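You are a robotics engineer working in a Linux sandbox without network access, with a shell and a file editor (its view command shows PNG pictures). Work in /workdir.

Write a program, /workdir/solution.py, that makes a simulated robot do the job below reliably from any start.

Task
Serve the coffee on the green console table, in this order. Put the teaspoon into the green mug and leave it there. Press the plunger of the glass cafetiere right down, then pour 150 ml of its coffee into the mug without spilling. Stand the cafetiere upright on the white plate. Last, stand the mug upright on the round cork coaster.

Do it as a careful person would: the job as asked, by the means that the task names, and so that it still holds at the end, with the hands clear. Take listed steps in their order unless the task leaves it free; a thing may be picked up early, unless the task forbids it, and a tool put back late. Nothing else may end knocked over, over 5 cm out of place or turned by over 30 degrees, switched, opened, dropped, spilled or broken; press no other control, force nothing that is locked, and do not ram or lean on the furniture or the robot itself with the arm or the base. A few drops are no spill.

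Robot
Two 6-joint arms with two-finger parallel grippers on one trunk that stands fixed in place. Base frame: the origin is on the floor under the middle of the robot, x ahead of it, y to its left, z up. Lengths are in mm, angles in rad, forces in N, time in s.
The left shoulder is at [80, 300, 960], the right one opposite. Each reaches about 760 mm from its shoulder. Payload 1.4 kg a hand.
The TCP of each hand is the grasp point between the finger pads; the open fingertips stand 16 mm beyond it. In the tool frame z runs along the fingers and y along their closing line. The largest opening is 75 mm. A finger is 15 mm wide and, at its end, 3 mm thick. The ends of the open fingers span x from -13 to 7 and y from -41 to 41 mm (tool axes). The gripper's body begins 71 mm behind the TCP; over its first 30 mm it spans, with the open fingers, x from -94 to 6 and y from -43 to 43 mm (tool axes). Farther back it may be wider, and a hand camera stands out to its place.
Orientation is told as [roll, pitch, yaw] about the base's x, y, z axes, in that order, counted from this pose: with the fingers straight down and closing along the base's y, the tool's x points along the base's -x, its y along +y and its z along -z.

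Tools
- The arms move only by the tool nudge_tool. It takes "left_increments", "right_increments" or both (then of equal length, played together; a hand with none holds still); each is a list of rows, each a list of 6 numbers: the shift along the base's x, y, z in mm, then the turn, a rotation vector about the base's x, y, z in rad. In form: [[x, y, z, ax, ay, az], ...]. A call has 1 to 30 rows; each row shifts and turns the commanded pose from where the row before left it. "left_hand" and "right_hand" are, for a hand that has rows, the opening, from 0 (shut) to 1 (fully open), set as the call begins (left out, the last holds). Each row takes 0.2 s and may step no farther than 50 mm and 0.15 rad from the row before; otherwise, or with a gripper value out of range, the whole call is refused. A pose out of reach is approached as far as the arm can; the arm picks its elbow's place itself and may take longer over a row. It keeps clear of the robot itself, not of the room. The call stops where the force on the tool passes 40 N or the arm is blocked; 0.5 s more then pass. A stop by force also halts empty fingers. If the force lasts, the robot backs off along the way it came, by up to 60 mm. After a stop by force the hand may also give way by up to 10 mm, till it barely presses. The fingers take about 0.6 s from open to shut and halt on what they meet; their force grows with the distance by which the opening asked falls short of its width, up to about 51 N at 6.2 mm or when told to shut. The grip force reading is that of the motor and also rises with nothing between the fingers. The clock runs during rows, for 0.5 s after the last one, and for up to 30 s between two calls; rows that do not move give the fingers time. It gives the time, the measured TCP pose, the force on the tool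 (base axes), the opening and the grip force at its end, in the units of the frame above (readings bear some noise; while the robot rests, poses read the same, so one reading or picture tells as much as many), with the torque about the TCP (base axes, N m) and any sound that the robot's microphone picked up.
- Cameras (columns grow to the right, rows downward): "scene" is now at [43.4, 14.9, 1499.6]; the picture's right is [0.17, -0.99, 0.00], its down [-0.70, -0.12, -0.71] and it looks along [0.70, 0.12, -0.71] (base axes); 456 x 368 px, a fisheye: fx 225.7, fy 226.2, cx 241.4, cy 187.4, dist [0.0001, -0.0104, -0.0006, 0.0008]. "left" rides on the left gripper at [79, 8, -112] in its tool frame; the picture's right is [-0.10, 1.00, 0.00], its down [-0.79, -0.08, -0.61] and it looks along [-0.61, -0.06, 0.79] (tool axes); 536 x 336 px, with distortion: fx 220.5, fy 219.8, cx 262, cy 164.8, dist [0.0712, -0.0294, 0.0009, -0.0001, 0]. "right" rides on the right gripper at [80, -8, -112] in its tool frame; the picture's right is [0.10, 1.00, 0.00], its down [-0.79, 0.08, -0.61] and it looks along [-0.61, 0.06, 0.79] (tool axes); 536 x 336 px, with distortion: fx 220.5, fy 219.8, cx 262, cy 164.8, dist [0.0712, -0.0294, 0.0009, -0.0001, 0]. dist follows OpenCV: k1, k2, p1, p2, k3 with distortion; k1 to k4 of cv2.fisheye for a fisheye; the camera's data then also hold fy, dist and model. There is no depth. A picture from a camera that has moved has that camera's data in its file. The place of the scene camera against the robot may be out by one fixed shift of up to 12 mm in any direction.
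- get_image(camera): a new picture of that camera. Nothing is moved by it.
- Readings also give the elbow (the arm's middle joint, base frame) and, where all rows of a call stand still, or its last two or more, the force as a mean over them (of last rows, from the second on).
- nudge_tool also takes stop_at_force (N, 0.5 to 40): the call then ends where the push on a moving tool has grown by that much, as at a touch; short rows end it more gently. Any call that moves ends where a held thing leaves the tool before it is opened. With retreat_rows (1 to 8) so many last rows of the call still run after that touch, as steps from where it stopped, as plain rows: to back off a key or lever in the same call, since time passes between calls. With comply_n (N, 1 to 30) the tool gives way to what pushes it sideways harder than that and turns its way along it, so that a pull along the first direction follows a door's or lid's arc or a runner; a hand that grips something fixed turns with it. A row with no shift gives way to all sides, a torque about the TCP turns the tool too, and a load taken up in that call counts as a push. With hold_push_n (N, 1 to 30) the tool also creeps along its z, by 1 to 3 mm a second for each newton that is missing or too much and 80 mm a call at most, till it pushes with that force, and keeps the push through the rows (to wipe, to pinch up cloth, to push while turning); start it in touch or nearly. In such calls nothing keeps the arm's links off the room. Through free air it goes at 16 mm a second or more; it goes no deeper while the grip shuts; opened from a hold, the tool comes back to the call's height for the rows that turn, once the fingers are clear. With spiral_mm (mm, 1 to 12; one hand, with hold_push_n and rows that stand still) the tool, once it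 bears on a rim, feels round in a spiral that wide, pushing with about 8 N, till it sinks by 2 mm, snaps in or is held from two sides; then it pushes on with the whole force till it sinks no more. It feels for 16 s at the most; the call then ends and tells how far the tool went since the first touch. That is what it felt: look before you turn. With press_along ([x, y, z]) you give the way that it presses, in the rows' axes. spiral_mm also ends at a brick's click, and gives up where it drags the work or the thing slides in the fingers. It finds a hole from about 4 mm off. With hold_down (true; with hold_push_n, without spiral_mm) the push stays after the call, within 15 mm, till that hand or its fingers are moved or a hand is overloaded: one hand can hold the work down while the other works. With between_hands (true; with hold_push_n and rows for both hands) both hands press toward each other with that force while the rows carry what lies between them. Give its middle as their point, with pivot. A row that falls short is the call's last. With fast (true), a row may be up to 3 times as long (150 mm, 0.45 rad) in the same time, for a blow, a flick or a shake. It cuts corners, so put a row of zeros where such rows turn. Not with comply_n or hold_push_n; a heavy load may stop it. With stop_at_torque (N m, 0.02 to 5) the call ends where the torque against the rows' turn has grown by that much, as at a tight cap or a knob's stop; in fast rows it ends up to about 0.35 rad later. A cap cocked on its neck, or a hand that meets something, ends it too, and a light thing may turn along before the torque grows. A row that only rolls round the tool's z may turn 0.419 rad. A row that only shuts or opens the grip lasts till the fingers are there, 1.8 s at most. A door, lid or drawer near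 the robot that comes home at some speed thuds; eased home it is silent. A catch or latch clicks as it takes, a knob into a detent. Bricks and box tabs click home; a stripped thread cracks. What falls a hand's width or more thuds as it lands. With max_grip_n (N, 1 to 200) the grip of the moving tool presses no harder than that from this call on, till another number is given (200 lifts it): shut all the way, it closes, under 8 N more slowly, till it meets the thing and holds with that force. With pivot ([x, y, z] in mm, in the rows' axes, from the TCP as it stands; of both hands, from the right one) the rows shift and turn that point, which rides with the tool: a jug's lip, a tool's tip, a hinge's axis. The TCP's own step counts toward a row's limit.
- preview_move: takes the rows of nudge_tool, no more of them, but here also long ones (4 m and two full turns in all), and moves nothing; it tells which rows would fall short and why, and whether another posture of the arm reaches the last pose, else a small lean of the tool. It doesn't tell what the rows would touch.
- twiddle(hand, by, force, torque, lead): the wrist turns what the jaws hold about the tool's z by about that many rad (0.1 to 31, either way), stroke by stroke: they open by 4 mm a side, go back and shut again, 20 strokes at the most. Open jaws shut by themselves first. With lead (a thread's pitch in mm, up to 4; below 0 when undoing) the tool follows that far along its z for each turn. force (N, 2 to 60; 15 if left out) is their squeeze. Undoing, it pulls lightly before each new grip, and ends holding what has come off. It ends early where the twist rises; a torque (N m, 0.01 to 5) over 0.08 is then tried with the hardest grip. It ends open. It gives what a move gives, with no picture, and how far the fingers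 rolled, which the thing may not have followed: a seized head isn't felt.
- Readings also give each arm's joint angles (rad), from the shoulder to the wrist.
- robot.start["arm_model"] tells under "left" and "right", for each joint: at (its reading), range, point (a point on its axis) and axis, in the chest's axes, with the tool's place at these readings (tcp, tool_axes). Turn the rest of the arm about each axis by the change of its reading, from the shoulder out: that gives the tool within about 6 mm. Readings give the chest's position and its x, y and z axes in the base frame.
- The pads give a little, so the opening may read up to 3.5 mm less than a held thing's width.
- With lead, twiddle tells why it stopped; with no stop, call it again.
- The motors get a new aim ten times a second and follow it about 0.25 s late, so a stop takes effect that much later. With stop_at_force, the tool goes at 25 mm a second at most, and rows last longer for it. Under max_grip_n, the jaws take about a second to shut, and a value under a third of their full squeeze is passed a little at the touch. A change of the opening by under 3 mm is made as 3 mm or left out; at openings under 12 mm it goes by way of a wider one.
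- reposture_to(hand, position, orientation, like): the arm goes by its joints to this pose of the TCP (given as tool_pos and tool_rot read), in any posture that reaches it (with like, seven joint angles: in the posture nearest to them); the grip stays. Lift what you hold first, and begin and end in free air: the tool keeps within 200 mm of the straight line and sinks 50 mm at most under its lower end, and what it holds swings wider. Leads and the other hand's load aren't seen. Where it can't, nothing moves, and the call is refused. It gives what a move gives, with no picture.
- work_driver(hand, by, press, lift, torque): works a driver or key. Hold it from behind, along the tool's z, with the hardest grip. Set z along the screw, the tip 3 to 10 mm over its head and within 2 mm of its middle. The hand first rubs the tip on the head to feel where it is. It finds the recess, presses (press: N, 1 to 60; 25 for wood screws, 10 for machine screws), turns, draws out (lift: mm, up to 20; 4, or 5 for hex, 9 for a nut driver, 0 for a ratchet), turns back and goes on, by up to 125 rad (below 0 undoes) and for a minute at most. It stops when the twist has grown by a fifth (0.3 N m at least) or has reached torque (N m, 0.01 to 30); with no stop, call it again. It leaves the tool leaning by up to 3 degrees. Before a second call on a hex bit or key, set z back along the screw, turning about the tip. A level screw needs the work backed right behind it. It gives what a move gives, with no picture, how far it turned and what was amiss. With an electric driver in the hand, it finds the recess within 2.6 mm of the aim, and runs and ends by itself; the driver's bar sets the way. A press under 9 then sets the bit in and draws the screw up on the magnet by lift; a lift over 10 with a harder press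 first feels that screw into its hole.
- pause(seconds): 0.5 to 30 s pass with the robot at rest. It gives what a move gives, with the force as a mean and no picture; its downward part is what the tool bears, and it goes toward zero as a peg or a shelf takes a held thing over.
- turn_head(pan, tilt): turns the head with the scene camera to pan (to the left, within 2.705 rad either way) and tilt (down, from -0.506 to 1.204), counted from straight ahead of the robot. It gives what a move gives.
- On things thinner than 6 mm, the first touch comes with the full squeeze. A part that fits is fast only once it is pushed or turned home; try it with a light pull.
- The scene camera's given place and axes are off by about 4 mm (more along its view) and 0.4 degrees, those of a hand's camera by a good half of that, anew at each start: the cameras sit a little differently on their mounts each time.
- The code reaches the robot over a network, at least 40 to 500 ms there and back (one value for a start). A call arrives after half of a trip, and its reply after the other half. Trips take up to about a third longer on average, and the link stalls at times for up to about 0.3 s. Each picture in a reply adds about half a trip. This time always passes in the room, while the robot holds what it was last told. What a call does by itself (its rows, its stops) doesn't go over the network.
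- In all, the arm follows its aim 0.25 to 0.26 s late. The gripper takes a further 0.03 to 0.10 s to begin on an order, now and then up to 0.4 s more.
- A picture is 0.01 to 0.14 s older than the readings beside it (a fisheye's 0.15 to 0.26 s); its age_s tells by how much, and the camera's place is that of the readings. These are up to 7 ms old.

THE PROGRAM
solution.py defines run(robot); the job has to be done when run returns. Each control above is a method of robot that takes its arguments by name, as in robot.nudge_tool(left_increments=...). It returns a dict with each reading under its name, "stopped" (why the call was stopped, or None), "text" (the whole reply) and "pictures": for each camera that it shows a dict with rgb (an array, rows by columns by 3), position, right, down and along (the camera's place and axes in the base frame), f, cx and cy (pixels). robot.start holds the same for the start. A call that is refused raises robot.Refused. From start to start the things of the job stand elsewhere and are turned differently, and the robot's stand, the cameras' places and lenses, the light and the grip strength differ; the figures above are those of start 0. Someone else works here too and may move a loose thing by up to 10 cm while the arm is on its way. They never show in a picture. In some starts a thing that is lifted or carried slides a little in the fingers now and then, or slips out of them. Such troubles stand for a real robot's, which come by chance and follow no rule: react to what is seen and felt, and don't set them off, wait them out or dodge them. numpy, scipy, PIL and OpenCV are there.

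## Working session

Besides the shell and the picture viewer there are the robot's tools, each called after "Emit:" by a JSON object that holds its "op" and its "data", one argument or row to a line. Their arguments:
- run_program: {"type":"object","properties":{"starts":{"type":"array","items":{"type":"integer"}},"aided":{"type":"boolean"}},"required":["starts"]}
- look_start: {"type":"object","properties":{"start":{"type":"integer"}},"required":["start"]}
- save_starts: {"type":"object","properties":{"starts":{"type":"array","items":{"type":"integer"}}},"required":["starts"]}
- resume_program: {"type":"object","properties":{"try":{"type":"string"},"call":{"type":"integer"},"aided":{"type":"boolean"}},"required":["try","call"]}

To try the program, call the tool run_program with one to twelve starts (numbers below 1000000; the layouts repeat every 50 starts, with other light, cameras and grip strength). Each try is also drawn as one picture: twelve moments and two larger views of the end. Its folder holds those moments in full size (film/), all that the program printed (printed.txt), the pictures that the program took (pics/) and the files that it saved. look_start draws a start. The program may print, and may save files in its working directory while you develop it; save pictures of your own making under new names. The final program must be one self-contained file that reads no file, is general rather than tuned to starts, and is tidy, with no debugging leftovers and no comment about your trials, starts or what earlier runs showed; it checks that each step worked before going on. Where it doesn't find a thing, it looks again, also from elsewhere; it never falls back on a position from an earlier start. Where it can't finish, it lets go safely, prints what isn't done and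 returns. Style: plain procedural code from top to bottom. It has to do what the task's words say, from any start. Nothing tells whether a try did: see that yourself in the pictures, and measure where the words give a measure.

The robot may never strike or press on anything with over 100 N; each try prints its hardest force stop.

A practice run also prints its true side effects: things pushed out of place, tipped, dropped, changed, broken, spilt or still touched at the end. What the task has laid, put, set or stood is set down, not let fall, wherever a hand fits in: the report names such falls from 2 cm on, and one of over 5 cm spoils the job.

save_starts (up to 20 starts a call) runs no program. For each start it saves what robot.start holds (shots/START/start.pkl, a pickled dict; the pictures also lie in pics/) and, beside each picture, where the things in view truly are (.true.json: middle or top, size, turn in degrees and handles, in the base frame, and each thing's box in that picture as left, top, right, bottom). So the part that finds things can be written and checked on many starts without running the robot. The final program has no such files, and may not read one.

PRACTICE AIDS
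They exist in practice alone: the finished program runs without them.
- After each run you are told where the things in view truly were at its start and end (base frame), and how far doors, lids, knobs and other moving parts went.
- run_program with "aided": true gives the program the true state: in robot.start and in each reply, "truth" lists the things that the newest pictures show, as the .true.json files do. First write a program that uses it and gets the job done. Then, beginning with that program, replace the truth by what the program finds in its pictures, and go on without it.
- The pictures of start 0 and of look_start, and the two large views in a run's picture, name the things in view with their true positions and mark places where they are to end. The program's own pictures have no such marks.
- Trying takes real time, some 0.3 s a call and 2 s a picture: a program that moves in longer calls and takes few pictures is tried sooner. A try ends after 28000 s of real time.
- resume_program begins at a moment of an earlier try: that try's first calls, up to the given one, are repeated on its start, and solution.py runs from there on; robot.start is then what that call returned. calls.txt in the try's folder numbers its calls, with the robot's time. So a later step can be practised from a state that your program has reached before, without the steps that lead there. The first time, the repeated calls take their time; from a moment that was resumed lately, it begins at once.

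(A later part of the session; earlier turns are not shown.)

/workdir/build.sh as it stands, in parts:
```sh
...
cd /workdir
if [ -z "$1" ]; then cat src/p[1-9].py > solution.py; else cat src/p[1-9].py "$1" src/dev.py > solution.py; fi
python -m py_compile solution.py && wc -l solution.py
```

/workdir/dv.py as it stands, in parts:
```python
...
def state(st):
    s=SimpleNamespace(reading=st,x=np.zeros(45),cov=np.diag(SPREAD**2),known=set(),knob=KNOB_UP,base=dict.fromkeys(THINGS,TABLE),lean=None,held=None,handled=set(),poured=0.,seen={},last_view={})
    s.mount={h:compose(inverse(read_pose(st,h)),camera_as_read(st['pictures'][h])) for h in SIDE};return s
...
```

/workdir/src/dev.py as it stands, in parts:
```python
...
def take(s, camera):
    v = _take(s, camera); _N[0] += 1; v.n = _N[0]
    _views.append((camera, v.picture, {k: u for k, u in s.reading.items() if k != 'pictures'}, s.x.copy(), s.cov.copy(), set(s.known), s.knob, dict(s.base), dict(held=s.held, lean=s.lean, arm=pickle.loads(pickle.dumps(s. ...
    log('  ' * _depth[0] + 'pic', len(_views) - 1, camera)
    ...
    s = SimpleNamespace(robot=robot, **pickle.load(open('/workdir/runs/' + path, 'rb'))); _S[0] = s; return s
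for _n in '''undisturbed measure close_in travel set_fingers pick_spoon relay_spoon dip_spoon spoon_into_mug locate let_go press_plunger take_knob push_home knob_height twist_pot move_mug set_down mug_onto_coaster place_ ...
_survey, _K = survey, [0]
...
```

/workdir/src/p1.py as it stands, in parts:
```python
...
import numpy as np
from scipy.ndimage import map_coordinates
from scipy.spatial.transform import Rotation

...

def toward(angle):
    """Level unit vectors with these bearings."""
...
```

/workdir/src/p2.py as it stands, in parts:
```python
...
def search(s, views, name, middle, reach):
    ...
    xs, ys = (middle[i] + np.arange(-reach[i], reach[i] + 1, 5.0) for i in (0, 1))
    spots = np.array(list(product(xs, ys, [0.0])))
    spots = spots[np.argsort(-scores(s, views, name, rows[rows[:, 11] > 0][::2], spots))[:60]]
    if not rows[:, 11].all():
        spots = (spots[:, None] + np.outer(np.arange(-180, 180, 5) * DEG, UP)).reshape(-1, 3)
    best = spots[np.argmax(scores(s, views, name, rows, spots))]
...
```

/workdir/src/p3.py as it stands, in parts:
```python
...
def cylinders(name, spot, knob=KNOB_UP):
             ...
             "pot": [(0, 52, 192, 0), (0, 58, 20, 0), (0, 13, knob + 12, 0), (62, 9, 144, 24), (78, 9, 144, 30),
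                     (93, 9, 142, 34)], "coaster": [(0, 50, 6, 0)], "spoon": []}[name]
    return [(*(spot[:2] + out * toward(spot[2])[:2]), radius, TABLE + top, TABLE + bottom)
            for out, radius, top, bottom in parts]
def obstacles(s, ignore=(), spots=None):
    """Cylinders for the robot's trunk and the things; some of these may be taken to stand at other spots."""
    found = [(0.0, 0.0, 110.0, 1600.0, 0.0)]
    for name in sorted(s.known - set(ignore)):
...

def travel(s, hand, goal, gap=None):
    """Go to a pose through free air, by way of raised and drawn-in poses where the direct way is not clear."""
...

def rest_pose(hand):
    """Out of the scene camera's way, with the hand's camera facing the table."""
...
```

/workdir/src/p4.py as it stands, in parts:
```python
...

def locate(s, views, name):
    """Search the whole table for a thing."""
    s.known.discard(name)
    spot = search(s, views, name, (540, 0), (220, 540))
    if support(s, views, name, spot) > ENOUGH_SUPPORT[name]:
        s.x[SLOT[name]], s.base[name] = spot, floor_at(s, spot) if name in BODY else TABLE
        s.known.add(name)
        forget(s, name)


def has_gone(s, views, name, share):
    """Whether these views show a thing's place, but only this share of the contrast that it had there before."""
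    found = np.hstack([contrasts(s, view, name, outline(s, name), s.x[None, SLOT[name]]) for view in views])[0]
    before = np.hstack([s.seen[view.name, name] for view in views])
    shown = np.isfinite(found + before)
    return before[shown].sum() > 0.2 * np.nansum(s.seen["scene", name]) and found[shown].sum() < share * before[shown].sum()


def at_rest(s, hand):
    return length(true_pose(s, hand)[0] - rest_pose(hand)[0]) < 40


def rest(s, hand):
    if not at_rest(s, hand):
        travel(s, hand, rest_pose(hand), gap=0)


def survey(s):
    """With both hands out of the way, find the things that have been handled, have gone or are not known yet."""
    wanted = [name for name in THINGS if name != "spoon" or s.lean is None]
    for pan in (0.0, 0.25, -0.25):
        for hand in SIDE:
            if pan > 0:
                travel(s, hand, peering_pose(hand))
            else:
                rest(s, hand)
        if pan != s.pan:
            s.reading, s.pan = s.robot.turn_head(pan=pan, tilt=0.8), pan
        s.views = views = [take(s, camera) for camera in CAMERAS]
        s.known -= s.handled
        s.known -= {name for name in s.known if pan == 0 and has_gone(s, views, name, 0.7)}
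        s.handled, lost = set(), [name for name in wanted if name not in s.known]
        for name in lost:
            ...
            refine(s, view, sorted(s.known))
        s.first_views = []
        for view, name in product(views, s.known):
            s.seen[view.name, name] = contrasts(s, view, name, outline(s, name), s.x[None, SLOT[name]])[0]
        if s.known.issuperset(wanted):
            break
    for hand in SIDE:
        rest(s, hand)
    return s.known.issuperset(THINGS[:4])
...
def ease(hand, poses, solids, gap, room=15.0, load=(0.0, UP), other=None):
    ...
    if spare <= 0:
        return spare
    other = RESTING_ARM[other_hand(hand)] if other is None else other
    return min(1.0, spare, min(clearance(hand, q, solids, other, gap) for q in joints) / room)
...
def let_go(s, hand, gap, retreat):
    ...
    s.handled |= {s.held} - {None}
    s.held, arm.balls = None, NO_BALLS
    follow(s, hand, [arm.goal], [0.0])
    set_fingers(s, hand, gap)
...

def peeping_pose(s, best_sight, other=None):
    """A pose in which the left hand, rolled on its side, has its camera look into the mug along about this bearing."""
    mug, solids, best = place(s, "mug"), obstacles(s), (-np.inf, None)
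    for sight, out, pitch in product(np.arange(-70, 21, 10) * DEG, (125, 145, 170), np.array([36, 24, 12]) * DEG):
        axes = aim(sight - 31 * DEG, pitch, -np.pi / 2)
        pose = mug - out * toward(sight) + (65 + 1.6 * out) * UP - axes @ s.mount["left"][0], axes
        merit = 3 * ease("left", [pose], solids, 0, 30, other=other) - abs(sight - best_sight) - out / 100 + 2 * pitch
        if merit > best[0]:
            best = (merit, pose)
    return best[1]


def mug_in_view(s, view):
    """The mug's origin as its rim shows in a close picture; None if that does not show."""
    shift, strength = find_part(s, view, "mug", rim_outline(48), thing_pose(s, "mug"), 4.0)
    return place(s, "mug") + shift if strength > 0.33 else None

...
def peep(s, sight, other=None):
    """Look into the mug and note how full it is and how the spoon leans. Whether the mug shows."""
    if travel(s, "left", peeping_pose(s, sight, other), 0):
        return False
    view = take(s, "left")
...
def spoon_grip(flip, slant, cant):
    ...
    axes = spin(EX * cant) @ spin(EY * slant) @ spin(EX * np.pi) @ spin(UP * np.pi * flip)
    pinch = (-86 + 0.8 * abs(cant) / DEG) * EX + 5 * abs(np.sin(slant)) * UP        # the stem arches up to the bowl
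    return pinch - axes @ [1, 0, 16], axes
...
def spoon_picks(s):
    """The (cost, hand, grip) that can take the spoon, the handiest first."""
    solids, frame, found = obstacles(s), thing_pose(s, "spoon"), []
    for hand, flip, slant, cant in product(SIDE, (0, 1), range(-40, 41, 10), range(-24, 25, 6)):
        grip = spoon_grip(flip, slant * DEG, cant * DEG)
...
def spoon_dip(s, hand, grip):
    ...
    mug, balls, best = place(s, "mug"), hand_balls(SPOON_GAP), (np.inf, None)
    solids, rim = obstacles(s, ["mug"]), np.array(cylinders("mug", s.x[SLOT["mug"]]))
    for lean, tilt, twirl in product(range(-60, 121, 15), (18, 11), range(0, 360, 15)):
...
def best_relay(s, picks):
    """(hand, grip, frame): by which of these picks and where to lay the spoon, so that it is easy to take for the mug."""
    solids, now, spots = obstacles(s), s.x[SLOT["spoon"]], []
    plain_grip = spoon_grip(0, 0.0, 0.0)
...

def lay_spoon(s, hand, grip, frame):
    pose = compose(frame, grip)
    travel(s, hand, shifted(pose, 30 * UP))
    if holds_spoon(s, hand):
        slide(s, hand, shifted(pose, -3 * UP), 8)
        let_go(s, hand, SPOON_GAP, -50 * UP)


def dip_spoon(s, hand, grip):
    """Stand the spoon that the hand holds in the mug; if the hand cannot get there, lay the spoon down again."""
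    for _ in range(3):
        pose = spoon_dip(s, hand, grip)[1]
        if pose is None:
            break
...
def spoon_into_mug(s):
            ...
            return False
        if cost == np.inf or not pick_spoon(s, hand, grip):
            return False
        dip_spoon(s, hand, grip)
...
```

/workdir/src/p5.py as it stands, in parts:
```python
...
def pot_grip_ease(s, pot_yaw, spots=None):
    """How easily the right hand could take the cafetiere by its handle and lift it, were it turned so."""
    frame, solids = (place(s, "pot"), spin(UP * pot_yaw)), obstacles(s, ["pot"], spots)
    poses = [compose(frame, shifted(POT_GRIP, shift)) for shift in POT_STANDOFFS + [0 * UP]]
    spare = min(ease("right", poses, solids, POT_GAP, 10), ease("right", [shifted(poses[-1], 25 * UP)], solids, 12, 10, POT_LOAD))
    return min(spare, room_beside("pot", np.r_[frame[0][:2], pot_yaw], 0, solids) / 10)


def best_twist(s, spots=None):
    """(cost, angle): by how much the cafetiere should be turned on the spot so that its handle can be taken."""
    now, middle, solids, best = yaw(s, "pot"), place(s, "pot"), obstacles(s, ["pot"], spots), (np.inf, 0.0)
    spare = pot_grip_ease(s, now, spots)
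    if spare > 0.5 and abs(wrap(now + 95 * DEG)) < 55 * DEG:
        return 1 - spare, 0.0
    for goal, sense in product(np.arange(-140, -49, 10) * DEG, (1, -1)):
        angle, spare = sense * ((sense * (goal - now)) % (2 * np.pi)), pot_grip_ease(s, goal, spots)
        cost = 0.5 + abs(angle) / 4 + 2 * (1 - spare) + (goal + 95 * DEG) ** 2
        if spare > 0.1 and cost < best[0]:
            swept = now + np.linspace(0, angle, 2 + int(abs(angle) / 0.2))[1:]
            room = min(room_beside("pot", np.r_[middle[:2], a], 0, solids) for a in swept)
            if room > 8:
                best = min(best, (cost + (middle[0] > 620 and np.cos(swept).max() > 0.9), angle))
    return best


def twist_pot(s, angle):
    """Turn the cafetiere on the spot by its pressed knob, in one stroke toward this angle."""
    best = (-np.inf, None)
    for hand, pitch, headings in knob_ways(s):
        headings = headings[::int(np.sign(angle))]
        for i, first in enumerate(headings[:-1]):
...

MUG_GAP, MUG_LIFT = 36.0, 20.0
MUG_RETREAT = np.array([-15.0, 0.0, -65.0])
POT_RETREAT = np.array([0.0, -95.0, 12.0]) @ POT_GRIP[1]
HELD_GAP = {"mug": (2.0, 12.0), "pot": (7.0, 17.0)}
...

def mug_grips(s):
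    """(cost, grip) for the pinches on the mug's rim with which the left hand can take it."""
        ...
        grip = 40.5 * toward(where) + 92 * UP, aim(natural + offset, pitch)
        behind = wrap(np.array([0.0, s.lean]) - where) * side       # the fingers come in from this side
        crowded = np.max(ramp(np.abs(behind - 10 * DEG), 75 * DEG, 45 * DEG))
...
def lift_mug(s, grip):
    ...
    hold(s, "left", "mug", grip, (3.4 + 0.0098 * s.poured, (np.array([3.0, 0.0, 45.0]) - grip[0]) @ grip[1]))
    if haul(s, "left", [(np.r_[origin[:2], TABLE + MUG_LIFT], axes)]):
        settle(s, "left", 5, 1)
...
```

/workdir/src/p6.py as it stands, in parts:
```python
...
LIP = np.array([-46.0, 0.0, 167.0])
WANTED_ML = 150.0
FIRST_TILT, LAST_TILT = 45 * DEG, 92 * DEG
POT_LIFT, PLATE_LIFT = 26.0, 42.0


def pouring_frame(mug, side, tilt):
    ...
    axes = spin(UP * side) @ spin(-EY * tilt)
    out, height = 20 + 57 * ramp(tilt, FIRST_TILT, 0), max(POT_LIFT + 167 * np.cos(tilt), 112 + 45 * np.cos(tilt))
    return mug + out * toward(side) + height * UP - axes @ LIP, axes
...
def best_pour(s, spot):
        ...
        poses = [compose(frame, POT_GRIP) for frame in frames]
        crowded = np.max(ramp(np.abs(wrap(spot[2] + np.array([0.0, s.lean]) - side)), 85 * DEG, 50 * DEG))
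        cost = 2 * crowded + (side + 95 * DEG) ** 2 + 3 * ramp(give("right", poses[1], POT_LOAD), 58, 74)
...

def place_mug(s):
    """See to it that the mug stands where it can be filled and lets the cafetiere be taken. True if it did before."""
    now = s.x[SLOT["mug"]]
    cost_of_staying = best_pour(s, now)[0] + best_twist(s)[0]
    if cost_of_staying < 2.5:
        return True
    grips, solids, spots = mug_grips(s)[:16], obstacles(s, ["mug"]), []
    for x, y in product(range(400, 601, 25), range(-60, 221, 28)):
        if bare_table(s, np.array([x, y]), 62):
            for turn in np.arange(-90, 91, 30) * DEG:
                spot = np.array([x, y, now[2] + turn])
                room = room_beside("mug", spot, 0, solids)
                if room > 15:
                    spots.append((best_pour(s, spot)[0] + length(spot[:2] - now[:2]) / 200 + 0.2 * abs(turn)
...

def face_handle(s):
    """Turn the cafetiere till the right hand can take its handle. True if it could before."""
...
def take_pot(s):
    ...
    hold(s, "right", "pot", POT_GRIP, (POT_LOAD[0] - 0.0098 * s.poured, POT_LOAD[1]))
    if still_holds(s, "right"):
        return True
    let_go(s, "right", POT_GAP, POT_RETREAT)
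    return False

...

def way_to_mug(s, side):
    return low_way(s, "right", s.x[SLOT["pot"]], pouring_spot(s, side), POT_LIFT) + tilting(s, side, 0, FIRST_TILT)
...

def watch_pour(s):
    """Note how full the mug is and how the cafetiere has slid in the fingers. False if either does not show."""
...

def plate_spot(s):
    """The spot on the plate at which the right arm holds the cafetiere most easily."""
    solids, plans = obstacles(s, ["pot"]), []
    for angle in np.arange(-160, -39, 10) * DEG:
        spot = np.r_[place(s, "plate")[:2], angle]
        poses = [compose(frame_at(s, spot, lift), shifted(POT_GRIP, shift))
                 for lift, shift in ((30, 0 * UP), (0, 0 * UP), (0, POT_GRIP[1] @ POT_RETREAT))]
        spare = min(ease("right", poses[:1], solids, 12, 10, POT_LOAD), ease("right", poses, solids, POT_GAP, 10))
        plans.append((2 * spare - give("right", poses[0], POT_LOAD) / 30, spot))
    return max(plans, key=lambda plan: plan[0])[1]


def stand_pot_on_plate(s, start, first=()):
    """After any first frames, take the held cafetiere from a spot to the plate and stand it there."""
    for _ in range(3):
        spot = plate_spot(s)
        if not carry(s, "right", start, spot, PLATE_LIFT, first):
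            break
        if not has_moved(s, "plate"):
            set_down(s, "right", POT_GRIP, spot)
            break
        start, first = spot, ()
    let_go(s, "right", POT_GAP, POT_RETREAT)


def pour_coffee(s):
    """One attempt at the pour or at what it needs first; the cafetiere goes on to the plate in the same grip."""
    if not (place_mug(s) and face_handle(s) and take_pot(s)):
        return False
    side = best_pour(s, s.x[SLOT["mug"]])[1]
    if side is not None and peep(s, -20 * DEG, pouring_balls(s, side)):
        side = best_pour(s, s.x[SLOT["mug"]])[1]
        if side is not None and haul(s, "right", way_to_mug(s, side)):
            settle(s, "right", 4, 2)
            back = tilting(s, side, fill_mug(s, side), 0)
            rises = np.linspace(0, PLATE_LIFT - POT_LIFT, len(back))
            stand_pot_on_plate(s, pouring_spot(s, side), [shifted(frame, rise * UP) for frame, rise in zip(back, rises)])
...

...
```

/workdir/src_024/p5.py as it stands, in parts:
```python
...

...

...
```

```bash
cd /workdir; cp -r src src_029; cat > e2.py <<'E'
from ed import *
sub('src/p1.py','from scipy.ndimage import map_coordinates\n','from scipy.ndimage import grey_opening, map_coordinates\nfrom scipy.sparse.csgraph import dijkstra\n')
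# ---- p2: search keeps out of the clutter
sub('src/p2.py','''    spots = np.array(list(product(xs, ys, [0.0])))
    spots = spots[np.argsort''','''    spots = np.array(list(product(xs, ys, [0.0])))
    if len(s.clutter):
        spots = spots[spots[:, 0] < np.maximum(np.interp(spots[:, 1], s.clutter[:, 1], s.clutter[:, 0]) - 45, xs[0] + 1)]
    spots = spots[np.argsort''')
# ---- p3
sub('src/p3.py','''"coaster": [(0, 50, 6, 0)], "spoon": []}[name]''','''"coaster": [(0, 50, 6, 0)],
             "spoon": [(0, 22, 12, 0), (-42, 16, 15, 0), (-73, 16, 8, 0), (-104, 16, 4, 0)]}[name]''')
sub('src/p3.py','''    """Cylinders for the robot's trunk and the things; some of these may be taken to stand at other spots."""
    found = [(0.0, 0.0, 110.0, 1600.0, 0.0)]''','''    """Cylinders for the robot's trunk, the clutter and the things, of which some may be taken to stand at other spots."""
    found = [(0.0, 0.0, 110.0, 1600.0, 0.0), *s.clutter]''')
between('src/p3.py','def travel(','def rest_pose','''def rows_between(a, b):
    """How many rows it takes to go from one set of joint angles to another."""
    change = np.abs(b - a)
    return np.maximum(change[..., :3].sum(-1) / 0.09, change[..., 3:].sum(-1) / 0.14)


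def stopovers(hand, start, goal):
    """Joint angles for poses that are raised and drawn in from the ends of a way, and for others strewn along it."""
    chance, poses = np.random.default_rng(0), []
    for pose, (back, rise) in product((start, goal), ((0, 60), (60, 30), (0, 130), (50, 130), (130, 60), (130, 180))):
        poses.append(shifted(pose, back * unit((shoulder(hand) - pose[0]) * [1, 1, 0]) + rise * UP))
    for share in np.clip(np.linspace(-0.2, 1.2, 90), 0, 1):
        point, axes = between_poses(start, goal, share)
        shift, turn = chance.uniform([-170, -110, 10], [10, 110, 230]), chance.normal(0, 0.35, 3)
        poses.append((point + shift, spin(turn) @ axes))
    return [np.clip(joints_for(hand, pose), JOINT_LOW + 0.05, JOINT_HIGH - 0.05) for pose in poses]


def shortest_way(ends, stops, clear):
    """The joint angles, row by row, of the shortest clear way between two ends by any of these stops; None if none is."""
    nodes, legs = np.array(ends + [q for q in stops if clear(q)]), {}
    rows = np.ceil(rows_between(nodes[:, None], nodes) + 1e-6).astype(int)
    costs = rows + 2.0
    while True:
        onward, a, way = dijkstra(costs, indices=1, return_predecessors=True)[1], 0, []
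        if onward[0] < 0:
            return None
        while a != 1:
            b = onward[a]
            if (a, b) not in legs:
                halves = np.linspace(nodes[a], nodes[b], 2 * rows[a, b] + 1)
                if not all(clear(q) for q in halves[1:-1]):
                    costs[a, b] = costs[b, a] = np.inf
                    break
                legs[a, b] = list(halves[2::2])
            a, way = b, way + legs[a, b]
        else:
            return way


def travel(s, hand, goal, gap=None):
    """Go to a pose through free air, with all the room that can be had. Gives the reason if it did not get there."""
    solids, other, carried = obstacles(s), balls_now(s, other_hand(hand)), s.arm[hand].balls
    start, width = true_pose(s, hand), max(finger_gap(s, hand), gap or 0)
    nearest = min(start[0][0], goal[0][0]) - 20 if len(carried) else 150        # what is carried stays over the table
    ends = [joints_for(hand, pose) for pose in (start, goal)]
    at_ends = np.array([clearance(hand, q, solids, other, width, carried) for q in ends])
    for ample in (25, 12) if len(carried) else (45, 25, 12):
        def clear(q):
            wanted = min(ample, *(at_ends - 5 + ample / 8 * rows_between(q, np.array(ends))))
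            return tool_pose(hand, q)[0][0] > nearest and clearance(hand, q, solids, other, width, carried) > wanted

        way = shortest_way(ends, stopovers(hand, start, goal), clear)
        if way:
            s.arm[hand].trim, opening = np.zeros(6), {} if gap is None else {hand + "_hand": gap / 75.0}
            return follow(s, hand, [tool_pose(hand, q) for q in way], **opening)
    return "no clear way"


''')
# ---- p4
between('src/p4.py','def locate(','def at_rest','''def locate(s, views, name):
    """Search the whole table for a thing. A coaster that shows nowhere clearly may be under the mug, where it was."""
    s.known.discard(name)
    covered = name == "coaster" and "mug" in s.known and length((place(s, "mug") - place(s, name))[:2]) < 60
    spot = search(s, views, name, (540, 0), (220, 540))
    if support(s, views, name, spot) > ENOUGH_SUPPORT[name] * (1.4 if covered else 1):
        s.x[SLOT[name]], s.base[name] = spot, floor_at(s, spot) if name in BODY else TABLE
        forget(s, name)
    elif not covered:
        return
    s.known.add(name)


def has_gone(s, views, name, share):
    """Whether these views show a thing's place, but only this share of the contrast that it had there before."""
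    found = np.hstack([contrasts(s, view, name, outline(s, name), s.x[None, SLOT[name]]) for view in views])[0]
    before = np.hstack([s.seen[view.name, name] for view in views])
    shown = np.isfinite(found + before)
    enough = before[shown].sum() > max(3.0, 0.2 * np.nansum(s.seen["scene", name]))
    return enough and found[shown].sum() < share * before[shown].sum()


def find_clutter(s, view):
    """A row of tall cylinders for whatever else is on the table: it begins where the bare wood ends at the back."""
    camera, xs, ys = camera_pose(view, s.x), np.arange(280, 921, 5.0), np.arange(-680, 681, 5.0)
    points = np.stack(np.broadcast_arrays(xs, ys[:, None], TABLE), -1)
    wood = sample(view, WOOD, project(view, camera, points))
    other = wood < 0.5
    for name in s.known:
        for x, y, radius, top, _ in cylinders(name, s.x[SLOT[name]], s.knob):
            local, eye = points - [x, y, 0], camera[0] - [x, y, 0]
            other &= (length(local[..., :2]) > radius + 10) & ~behind_cylinder(local, eye, radius + 10, top + 10)
    other = grey_opening(other, (7, 7))
    other[:, :np.argmax(np.mean(wood > 0.5, 0) > 0.3) + 4], other[:, -1] = False, True
    foot = xs[np.argmax(other, 1)]
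    foot[foot < xs[np.argmax(np.mean(wood > 0.5, 0) > 0.3)] + 60] = xs[-1]      # beyond the table's ends
    foot = grey_opening(foot, 41)       # it goes on where the things hide it
    return np.array([(foot[i:i + 8].min() + 35, ys[i] + 20, 35, TABLE + 240, 0) for i in range(0, len(ys), 8)])


''')
sub('src/p4.py','''        s.known -= s.handled
        s.known -= {name for name in s.known if pan == 0 and has_gone(s, views, name, 0.7)}
''','''        s.known -= {name for name in s.known if name in s.handled or (pan == 0 and has_gone(s, views, name, 0.7))}
        s.clutter = s.clutter if pan == 0 else s.clutter[:0]
''')
sub('src/p4.py','''        s.first_views = []
''','''        s.first_views, s.clutter = [], find_clutter(s, views[0])
''')
sub('src/p4.py','''    s.held, arm.balls = None, NO_BALLS
    follow(s, hand, [arm.goal], [0.0])''','''    s.held, arm.balls = None, NO_BALLS
    follow(s, hand, [arm.goal if pose_error(s, hand) < 25 else true_pose(s, hand)], [0.0])''')
between('src/p4.py','def peeping_pose','def mug_in_view','''def peeping_pose(s, best_sight, other=None):
    """A pose in which the left hand, rolled on its side, has its camera look into the mug along about this bearing."""
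    mug, solids, view, best = place(s, "mug"), obstacles(s), s.views[1], (-np.inf, None)
    rim = mug + circle(50, 100, GREEN, 12)[:, :3]
    for sight, out, pitch, rise in product(np.arange(-70, 21, 10) * DEG, (125, 145, 170), np.arange(18, 43, 6) * DEG, (1.6, 1.3)):
        axes = aim(sight - 31 * DEG, pitch, -np.pi / 2)
        pose = mug - out * toward(sight) + (65 + rise * out) * UP - axes @ s.mount["left"][0], axes
        merit = 2 * min(pitch, 0.6) + rise - abs(sight - best_sight) - out / 100
        if merit + 3 > best[0] and np.isfinite(sample(view, LIGHT, project(view, compose(pose, view.mount), rim))).all():
            spare = ease("left", [pose], solids, 0, 30, other=other)
            if spare > 0.2 and merit + 3 * spare > best[0]:
                best = (merit + 3 * spare, pose)
    return best[1]


''')
sub('src/p4.py','if strength > 0.33 else None','if strength > 0.27 else None')
sub('src/p4.py','''    if travel(s, "left", peeping_pose(s, sight, other), 0):
        return False''','''    pose = peeping_pose(s, sight, other)
    if pose is None or travel(s, "left", pose, 0):
        return False''')
sub('src/p4.py','''    pinch = (-86 + 0.8 * abs(cant) / DEG) * EX + 5 * abs(np.sin(slant)) * UP        # the stem arches up to the bowl''',
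'''    along = min(-86 + (abs(cant) + 0.4 * abs(slant)) / DEG, -64)        # the stem arches up to the bowl
    pinch = along * EX + 5 * abs(np.sin(slant)) * UP''')
sub('src/p4.py','solids, frame, found = obstacles(s), thing_pose(s, "spoon"), []','solids, frame, found = obstacles(s, ["spoon"]), thing_pose(s, "spoon"), []')
sub('src/p4.py','range(-24, 25, 6)','range(-18, 19, 6)')
sub('src/p4.py','solids, rim = obstacles(s, ["mug"]), np.array','solids, rim = obstacles(s, ["mug", "spoon"]), np.array')
sub('src/p4.py','solids, now, spots = obstacles(s), s.x[SLOT["spoon"]], []','solids, now, spots = obstacles(s, ["spoon"]), s.x[SLOT["spoon"]], []')
between('src/p4.py','def lay_spoon','def dip_spoon','''def lay_spoon(s, hand, grip, frame):
    """Lay the spoon that the hand holds down in a frame or, if the way there is barred, back where it lay."""
    for pose in (compose(frame, grip), compose(thing_pose(s, "spoon"), grip)):
        stopped = travel(s, hand, shifted(pose, 30 * UP))
        if not holds_spoon(s, hand):
            return
        if not stopped:
            slide(s, hand, shifted(pose, -3 * UP), 8)
            break
    let_go(s, hand, SPOON_GAP, -50 * UP)


''')
sub('src/p4.py','''        if cost == np.inf or not pick_spoon(s, hand, grip):
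            return False''','''        if cost == np.inf:
            move_mug(s, best_mug_move(s, [(*(place(s, "spoon") - 70 * toward(yaw(s, "spoon")))[:2], 70, TABLE + 100, 0)]))
            return False
        if not pick_spoon(s, hand, grip):
            return False''')
# ---- p5
sub('src/p5.py','''    frame, solids = (place(s, "pot"), spin(UP * pot_yaw)), obstacles(s, ["pot"], spots)
''','''    frame, solids = (place(s, "pot"), spin(UP * pot_yaw)), obstacles(s, ["pot"], spots)
''')
sub('src/p5.py','''    return min(spare, room_beside("pot", np.r_[frame[0][:2], pot_yaw], 0, solids) / 10)
''','''    return spare
''')
between('src/p5.py','def best_twist','def twist_pot','''def best_twist(s, spots=None):
    """(cost, angle): by how much the cafetiere should be turned on the spot so that its handle can be taken."""
    now, middle, solids, best = yaw(s, "pot"), place(s, "pot"), obstacles(s, ["pot"], spots), (np.inf, 0.0)
    spare = pot_grip_ease(s, now, spots)
    if spare > 0.5 and abs(wrap(now + 90 * DEG)) < 60 * DEG:
        return 1 - spare, 0.0

    def handle_room(angle):
        handle = np.array(cylinders("pot", np.r_[middle[:2], angle])[3:])
        return room_around(np.c_[handle[:, :2], handle[:, 4] + handle[:, 2] + middle[2] - TABLE, handle[:, 2]], solids)

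    for goal, sense in product(np.arange(-140, -39, 10) * DEG, (1, -1)):
        angle, spare = sense * ((sense * (goal - now)) % (2 * np.pi)), pot_grip_ease(s, goal, spots)
        cost = 0.5 + abs(angle) / 4 + 2 * (1 - spare) + (goal + 95 * DEG) ** 2
        if spare > 0.1 and cost < best[0]:
            rooms = [handle_room(a) for a in now + np.linspace(0, angle, 2 + int(abs(angle) / 0.15))]
            if min(rooms) > min(6, rooms[0] - 2):
                best = (cost, angle)
    return best


''')
between('src/p5.py','MUG_GAP, MUG_LIFT','def mug_grips','''MUG_GAP = 36.0
MUG_RETREAT = np.array([-15.0, 0.0, -65.0])
LETTING_GO = {"mug": (MUG_GAP, MUG_RETREAT), "pot": (POT_GAP, POT_STANDOFFS[0] @ POT_GRIP[1])}
HELD_GAP = {"mug": (2.0, 12.0), "pot": (7.0, 17.0)}
DROOP = {"mug": 0.5, "pot": 0.045}      # how far a thing tips in the fingers, in rad per N m
LIFT = {"mug": 20.0, "pot": 26.0, "coaster": 22.0, "plate": 42.0}       # to carry a thing, or to bring it over one


def hold(s, hand, name, grip, load):
    """Note that a hand has gripped a thing, whose load (weight and centre) will tip it a little in the fingers."""
    arm, torque = s.arm[hand], load[0] * np.cross(UP, grip[1] @ load[1]) / 1000
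    s.held, arm.home, arm.planned, (arm.load, arm.centre) = name, s.x[SLOT[name]].copy(), grip, load
    arm.grip = grip[0], spin(-DROOP[name] * torque) @ grip[1]


def still_holds(s, hand):
    return HELD_GAP[s.held][0] < finger_gap(s, hand) < HELD_GAP[s.held][1]


def held_frame(s, hand):
    return compose(true_pose(s, hand), inverse(s.arm[hand].grip))


def check_grip(s, hand):
    """See by the hand's camera how the held thing has turned or slid in the fingers, and allow for that at its foot."""
    arm, view, tcp = s.arm[hand], take(s, hand), true_pose(s, hand)[0]
    arm.grip = arm.planned[0], arm.grip[1]
    camera, (origin, axes) = camera_pose(view, s.x), held_frame(s, hand)

    def layout(step):
        turn = spin(6 * DEG * step[3:])
        return camera, [(tcp + 4.0 * step[:3] + turn @ (origin - tcp), turn @ axes)]

    step = fit(s, view, {s.held: outline(s, s.held)}, layout, 6)[0]
    arm.grip = shifted(arm.grip, np.clip((origin - layout(step)[1][0][0]) @ axes, -25, 25))


def haul(s, hand, frames):
    """Lead the held thing through frames, taking up its weight first. False if the arm did not follow or has lost it."""
    if not still_holds(s, hand):
        return False
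    arm, weights = s.arm[hand], None
    poses = [compose(frame, arm.grip) for frame in frames]
    if not arm.weight:
        poses = [between_poses(arm.goal, poses[0], share) for share in (0.1, 0.25, 0.45, 0.7)] + poses
        weights = arm.load * np.minimum(np.arange(1, len(poses) + 1) / 4, 1)
    stopped = follow(s, hand, poses, weights)
    origin, axes = held_frame(s, hand)
    s.x[SLOT[s.held]], s.base[s.held] = np.r_[origin[:2], bearing(axes[:, 1]) - np.pi / 2], origin[2]
    return not stopped and pose_error(s, hand) < 45 and still_holds(s, hand)


def low_way(s, hand, start, end, lift):
    """The frames of the roomiest way to take the held thing from spot to spot, just above the table; None if none is clear."""
    solids, other, best = obstacles(s, [s.held]), balls_now(s, other_hand(hand)), (-22.0, None)
    end = np.r_[end[:2], start[2] + wrap(end[2] - start[2])]
    aside = np.cross(UP, unit((end - start) * [1, 1, 0]))
    for offset, share in product((0, 40, -40, 80, -80, 120, -120, 170, -170), (0.5, 0.2, 0.8)):
        via = start + share * (end - start) + offset * aside
        if offset and not bare_table(s, via, 35):
            continue
        spots = resample(np.array([start, via, end]) * [1, 1, 150], 15) / [1, 1, 150]
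        frames = [(np.r_[spot[:2], TABLE + lift], spin(UP * spot[2])) for spot in spots]
        rooms = np.array([min(room_beside(s.held, spot, lift - 10, solids),
                              room_around(other - [0, 0, lift, 0], np.array(cylinders(s.held, spot, s.knob))),
                              25 * ease(hand, [compose(frame, s.arm[hand].grip)], solids, 12, 25, other=other))
                          for spot, frame in zip(spots, frames)])
        room = np.min(rooms - np.minimum(20, np.minimum(rooms[0], rooms[-1])))
        if room > best[0]:
            best = (room, frames)
        if room > -2:
            break
    return best[1]


def carry(s, hand, start, end, lift, first=()):
    """Take the held thing, after any first frames, from one spot to just above another. Whether it got there."""
    way = low_way(s, hand, start, end, lift)
    frames = list(first) + (way or [])
    if not (frames and haul(s, hand, frames) and way):
        return False
    settle(s, hand, 3)
    return still_holds(s, hand)


def set_down(s, hand, spot):
    """Lower the held thing onto the spot below it and let that take its weight over."""
    check_grip(s, hand)
    arm, frame = s.arm[hand], frame_at(s, spot)
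    low, standing = compose(frame, arm.grip), compose(frame, (arm.grip[0], arm.planned[1]))
    above = shifted(low, max(8.0, arm.goal[0][2] - low[0][2] - 10) * UP)
    down, shares = line(arm.goal, above, 7) + line(above, low, 7), np.array([0.2, 0.4, 0.6, 0.8, 1.0, 1.0])
    poses = down + [between_poses(low, standing, share) for share in shares]
    follow(s, hand, poses, [arm.weight] * len(down) + list(arm.weight * (1 - shares)))
    s.x[SLOT[s.held]], s.base[s.held], arm.weight = spot, frame[0][2], 0.0


def release(s, hand):
    """Let go of the held thing. If it is still in the air, stand it down first: here, or else where it came from."""
    arm, name = s.arm[hand], s.held
    if arm.weight and still_holds(s, hand):
        here = s.x[SLOT[name]].copy()
        if room_beside(name, here, 20 * (floor_at(s, here) > TABLE), obstacles(s, [name])) < 0:
            carry(s, hand, here, arm.home, LIFT["plate"])
        set_down(s, hand, s.x[SLOT[name]].copy())
    let_go(s, hand, *LETTING_GO[name])


def stand_on(s, hand, name, plan, start, first=()):
    """After any first frames, take the held thing from a spot to the plate or the coaster and stand it there."""
    for _ in range(3):
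        spot = plan()
        if spot is None:
            spot, name = start, None
        if not carry(s, hand, start, spot, LIFT[name or s.held], first):
            break
        if not (name and has_moved(s, name)):
            set_down(s, hand, spot)
            break
        start, first = spot, ()
    release(s, hand)


# ---------------------------------------------------------------- moving the mug

def sticking_out(s):
    """The bearings of the mug's handle and of the spoon's stem, in the mug's frame."""
    return np.array([0.0, s.lean or 0.0])


''')
sub('src/p5.py','wrap(np.array([0.0, s.lean]) - where)','wrap(sticking_out(s) - where)')
between('src/p5.py','''    if haul(s, "left", [(np.r_[origin[:2], TABLE + MUG_LIFT]''',None,'''    if haul(s, "left", [(np.r_[origin[:2], TABLE + LIFT["mug"]], axes)]):
        settle(s, "left", 5, 1)
        return True
    release(s, "left")
    return False


def best_mug_move(s, keep_off=()):
    """(cost, grip, spot) for standing the mug where it can be filled and lets the cafetiere be taken."""
    now, grips, solids, spots = s.x[SLOT["mug"]], mug_grips(s)[:16], np.vstack([obstacles(s, ["mug"]), *keep_off]), []
    for x, y in product(range(400, 626, 25), range(-88, 221, 28)):
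        if bare_table(s, np.array([x, y]), 62):
            for turn in np.arange(-90, 91, 30) * DEG:
                spot = np.array([x, y, now[2] + turn])
                room = room_beside("mug", spot, 0, solids)
                if room > 15 and length(spot - now) > 20:
                    spots.append((best_pour(s, spot)[0] + length(spot[:2] - now[:2]) / 200 + 0.2 * abs(turn)
                                  + ramp(room, 45, 15), spot))
    best = (np.inf, None, None)
    for cost, spot in sorted(spots, key=lambda entry: entry[0])[:120]:
        if cost < best[0] - 0.5:
            cost_of_move, grip = cheapest((own + 4 * (1 - mug_move_ease(s, grip, spot)), grip) for own, grip in grips)
            if cost_of_move < 4 and cost + cost_of_move < best[0]:
                best = cheapest([best, (cost + cost_of_move + best_twist(s, {"mug": spot})[0], grip, spot)])
    return best


def move_mug(s, move):
    _, grip, spot = move
    if grip and lift_mug(s, grip):
        if carry(s, "left", s.x[SLOT["mug"]], spot, LIFT["mug"]):
            set_down(s, "left", spot)
        release(s, "left")


def coaster_spot(s, grip):
    """(cost, spot) for standing the mug on the coaster with this grip."""
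    spots = {turn: np.r_[place(s, "coaster")[:2], yaw(s, "mug") + turn] for turn in np.arange(-90, 91, 15) * DEG}
    eases = {turn: mug_move_ease(s, grip, spot) for turn, spot in spots.items()}
    return cheapest((4 * (1 - eases[turn]) + 0.1 * abs(turn), spots[turn]) for turn in spots if eases[turn] > -0.2)


def mug_onto_coaster(s):
    """One attempt at standing the mug on the coaster, unless it stands there."""
    if length(place(s, "coaster")[:2] - place(s, "mug")[:2]) < 14:
        return True
    grip = cheapest((cost + coaster_spot(s, grip)[0], grip) for cost, grip in mug_grips(s))[1]
    if grip is None:
        move_mug(s, best_mug_move(s))
    elif lift_mug(s, grip):
        stand_on(s, "left", "coaster", lambda: coaster_spot(s, grip)[1], s.x[SLOT["mug"]].copy())
    return False
''')
sub('src/p1.py','''def toward(angle):''','''def cheapest(plans):
    """The plan (cost, ...) with the least cost; (inf, None) if none has a finite one."""
    return min([plan for plan in plans if plan[0] < np.inf], key=lambda plan: plan[0], default=(np.inf, None))


def toward(angle):''')
sub('src/p5.py','best = cheapest([best, (cost + cost_of_move + best_twist(s, {"mug": spot})[0], grip, spot)])',
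'''total = cost + cost_of_move + best_twist(s, {"mug": spot})[0]
                best = (total, grip, spot) if total < best[0] else best''')
# ---- p6
sub('src/p6.py','POT_LIFT, PLATE_LIFT = 26.0, 42.0\n','')
sub('src/p6.py','max(POT_LIFT + 167','max(LIFT["pot"] + 167')
sub('src/p6.py','spot[2] + np.array([0.0, s.lean]) - side','spot[2] + sticking_out(s) - side')
between('src/p6.py','def place_mug','def face_handle','''def place_mug(s):
    """See to it that the mug stands where it can be filled and lets the cafetiere be taken. True if it did before."""
    cost_of_staying = best_pour(s, s.x[SLOT["mug"]])[0] + best_twist(s)[0]
    if cost_of_staying < 2.5:
        return True
    move = best_mug_move(s)
    if move[0] + 0.5 >= cost_of_staying:
        return cost_of_staying < np.inf
    move_mug(s, move)
    return False


''')
sub('src/p6.py','''    if still_holds(s, "right"):
        return True
    let_go(s, "right", POT_GAP, POT_RETREAT)
    return False''','''    return still_holds(s, "right")''')
between('src/p6.py','def way_to_mug','def watch_pour','''def way_to_mug(s):
    """(side, frames): how to bring the held cafetiere to the mug and tilt it till it almost pours; None if that is barred."""
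    side = best_pour(s, s.x[SLOT["mug"]])[1]
    way = side and low_way(s, "right", s.x[SLOT["pot"]], pouring_spot(s, side), LIFT["pot"])
    return way and (side, way + tilting(s, side, 0, FIRST_TILT))


def pouring_balls(s, side, way):
    """Balls that cover the right arm and the cafetiere on their way to the mug and all through the pour."""
    balls = []
    for frame in (way + tilting(s, side, FIRST_TILT, LAST_TILT))[::3]:
        balls += [arm_balls("right", joints_for("right", compose(frame, POT_GRIP)), 12),
                  np.c_[frame[0] + np.outer([150, KNOB_DOWN], frame[1][:, 2]), [62, 14]]]
    return np.vstack(balls)


''')
between('src/p6.py','def plate_spot',None,'''def plate_spot(s):
    """The spot on the plate at which the right arm holds the cafetiere most easily; None if it cannot get there."""
    solids, plans = obstacles(s, ["pot"]), []
    for angle in np.arange(-160, -39, 10) * DEG:
        spot = np.r_[place(s, "plate")[:2], angle]
        poses = [compose(frame_at(s, spot, lift), shifted(POT_GRIP, shift))
                 for lift, shift in ((30, 0 * UP), (0, 0 * UP), (0, POT_STANDOFFS[0]))]
        spare = min(ease("right", poses[:1], solids, 12, 10, POT_LOAD), ease("right", poses, solids, POT_GAP, 10))
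        if spare > -0.5:
            plans.append((give("right", poses[0], POT_LOAD) / 30 - 2 * spare, spot))
    return cheapest(plans)[1]


def pour_coffee(s):
    """One attempt at the pour or at what it needs first; the cafetiere goes on to the plate in the same grip."""
    if not (place_mug(s) and face_handle(s)):
        return False
    plan = take_pot(s) and way_to_mug(s)
    plan = plan and peep(s, -20 * DEG, pouring_balls(s, *plan)) and way_to_mug(s)
    if plan and haul(s, "right", plan[1]):
        side = plan[0]
        settle(s, "right", 4, 2)
        back = tilting(s, side, fill_mug(s, side), 0)
        rises = np.linspace(0, LIFT["plate"] - LIFT["pot"], len(back))
        stand_on(s, "right", "plate", lambda: plate_spot(s) if s.poured > ENOUGH_ML else None, pouring_spot(s, side),
                 [shifted(frame, rise * UP) for frame, rise in zip(back, rises)])
    elif s.held:
        release(s, "right")
    return s.poured > ENOUGH_ML


def pot_onto_plate(s):
    """One attempt at standing the cafetiere on the plate, unless it stands there."""
    if length(place(s, "plate")[:2] - place(s, "pot")[:2]) < 20:
        return True
    if face_handle(s) and take_pot(s):
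        stand_on(s, "right", "plate", lambda: plate_spot(s), s.x[SLOT["pot"]].copy())
    elif s.held:
        release(s, "right")
    return False
''')
sub('src/p6.py','WANTED_ML = 150.0','WANTED_ML, ENOUGH_ML = 150.0, 140.0')
sub('src/p5.py','POT_RETREAT','XX',0) if 'POT_RETREAT' in open('src/p5.py').read() else None
sub('src/p9.py','pan=None, views=[],','pan=None, clutter=np.zeros((0, 5)), views=[],')
sub('src/p9.py','grip=None, balls','grip=None, planned=None, home=None, balls')
sub('src/dev.py','stand_pot_on_plate','stand_on release')
sub('src/dev.py',"dict(held=s.held,","dict(held=s.held, clutter=s.clutter,")
sub('dv.py','seen={},last_view={})','seen={},clutter=np.zeros((0,5)))')
sub('vw.py','poured=0.,last_view={})','poured=0.,clutter=np.zeros((0,5)))')
E
python e2.py && ./build.sh src/x0.py; grep -n "XX\|POT_RETREAT\|MUG_LIFT\|POT_LIFT\|PLATE_LIFT" src/p*.py
export OMP_NUM_THREADS=1 OPENBLAS_NUM_THREADS=1; cat > t12.py <<'E'
exec(open('/workdir/vw.py').read().split('\nif __name__')[0])
ims=[]
for r,k in (('029_start40',0),('029_start0',0),('029_start14',0),('029_start43',0),('024_start2',0),('029_start0',-3),('029_start40',-1),('029_start14',-1)):
    V,_=pickle.load(open(f'/workdir/runs/{r}/views.pkl','rb'))
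    rest_=[k for k,v in enumerate(V) if v[0]=='scene' and abs(v[2]['left_tool_pos'][1]-410)<50 and abs(v[2]['right_tool_pos'][1]+410)<50]
    i=rest_[k]
    s,v=logged(r,i)
    j=min(i+3,len(V)-1);s.x=V[j][3];s.known=V[j][5]|{'mug','pot'}
    cam=camera_pose(v,s.x)
    xs=np.arange(950,250,-2.);ys=np.arange(700,-700,-2.)
    P=np.stack(np.broadcast_arrays(xs[:,None],ys[None],TABLE),-1);px=project(v,cam,P).astype('f4')
    im=cv2.remap(v.picture['rgb'][:,:,::-1],px[...,0],px[...,1],cv2.INTER_CUBIC)
    t0=time.time();C=find_clutter(s,v);print(time.time()-t0)
    for x,y,rr,_,_ in C: cv2.circle(im,(int((700-y)/2),int((950-x)/2)),int(rr/2),(255,255,0),1)
    ims+=[im]
sheet(ims,2)
E
python t12.py
```

```text
1847 solution.py
0.10377144813537598
0.11093974113464355
0.1131291389465332
0.11288022994995117
0.10318422317504883
0.10724115371704102
0.08752202987670898
0.08983302116394043
```

View /workdir/v/a.png

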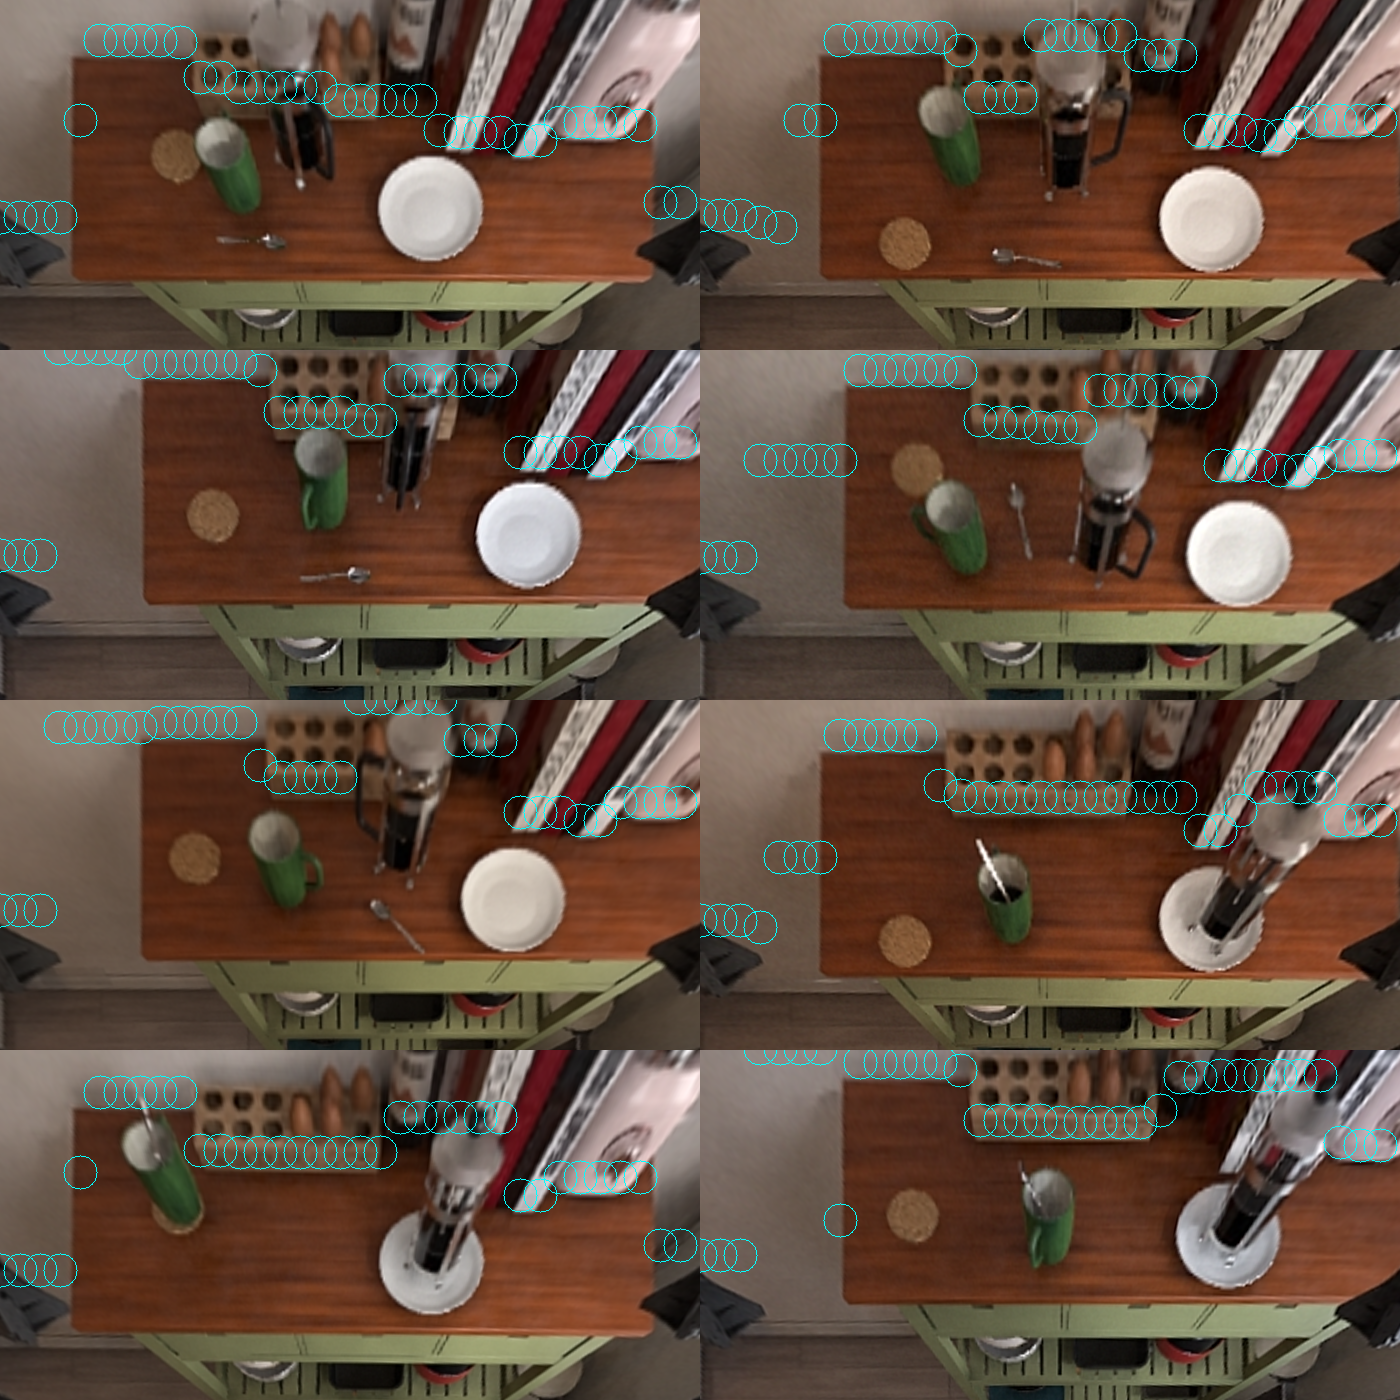

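```bash
cd /workdir; cat > e2.py <<'E'
from ed import *
between('src/p4.py','def find_clutter','def at_rest','''def find_clutter(s, view):
    """A row of tall cylinders for whatever else is on the table: it begins where the bare wood ends at the back."""
    camera, xs, ys = camera_pose(view, s.x), np.arange(280, 921, 5.0), np.arange(-680, 680, 5.0)
    points = np.stack(np.broadcast_arrays(xs, ys[:, None], TABLE), -1)
    wood = sample(view, WOOD, project(view, camera, points))
    other = wood < 0.5
    for x, y, radius, top, _ in (part for name in s.known for part in cylinders(name, s.x[SLOT[name]], s.knob)):
        local, eye = points - [x, y, 0], camera[0] - [x, y, 0]
        other &= (length(local[..., :2]) > radius + 10) & ~behind_cylinder(local, eye, radius + 10, top + 10)
    front, (right, left) = np.argmax(np.mean(wood > 0.5, 0) > 0.3), np.flatnonzero(np.sum(wood > 0.5, 1) > 35)[[0, -1]]
    other = grey_opening(other, (7, 7))
    other[:, :front + 8] = other[:right + 4] = other[left - 3:] = False
    foot = np.where(other.any(1), xs[np.argmax(other, 1)], xs[-1])
    foot = grey_opening(foot, 101).reshape(-1, 8).min(1)        # it goes on where the things hide it
    if len(s.clutter):
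        foot = np.minimum(foot, s.clutter[:, 0] - 35)
    return np.array([(x + 35, y, 35, TABLE + 240, 0) for x, y in zip(foot, ys[4::8])])


''')
sub('src/p4.py','''        s.clutter = s.clutter if pan == 0 else s.clutter[:0]
''','')
sub('src/p4.py','''        s.first_views, s.clutter = [], find_clutter(s, views[0])
''','''        s.first_views = []
''')
sub('src/p4.py','''        if s.known.issuperset(wanted):
            break
''','''        if s.known.issuperset(wanted):
            s.clutter = find_clutter(s, views[0])
            break
''')
E
python e2.py; export OMP_NUM_THREADS=1 OPENBLAS_NUM_THREADS=1
cat > t14.py <<'E'
exec(open('/workdir/vw.py').read().split('\nif __name__')[0])
ims=[]
for i in range(0,50,2):
    s=layout(i);v=s.views[0];cam=camera_pose(v,s.x)
    xs=np.arange(950,250,-4.);ys=np.arange(700,-700,-4.)
    P=np.stack(np.broadcast_arrays(xs[:,None],ys[None],TABLE),-1);px=project(v,cam,P).astype('f4')
    im=cv2.remap(v.picture['rgb'][:,:,::-1],px[...,0],px[...,1],cv2.INTER_CUBIC)
    C=find_clutter(s,v)
    for x,y,rr,_,_ in C: cv2.circle(im,(int((700-y)/4),int((950-x)/4)),int(rr/4),(255,255,0),1)
    cv2.putText(im,str(i),(2,14),0,.5,(0,255,255),1);ims+=[im]
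sheet(ims,5)
E
python t14.py
```

```text
(no output)
```

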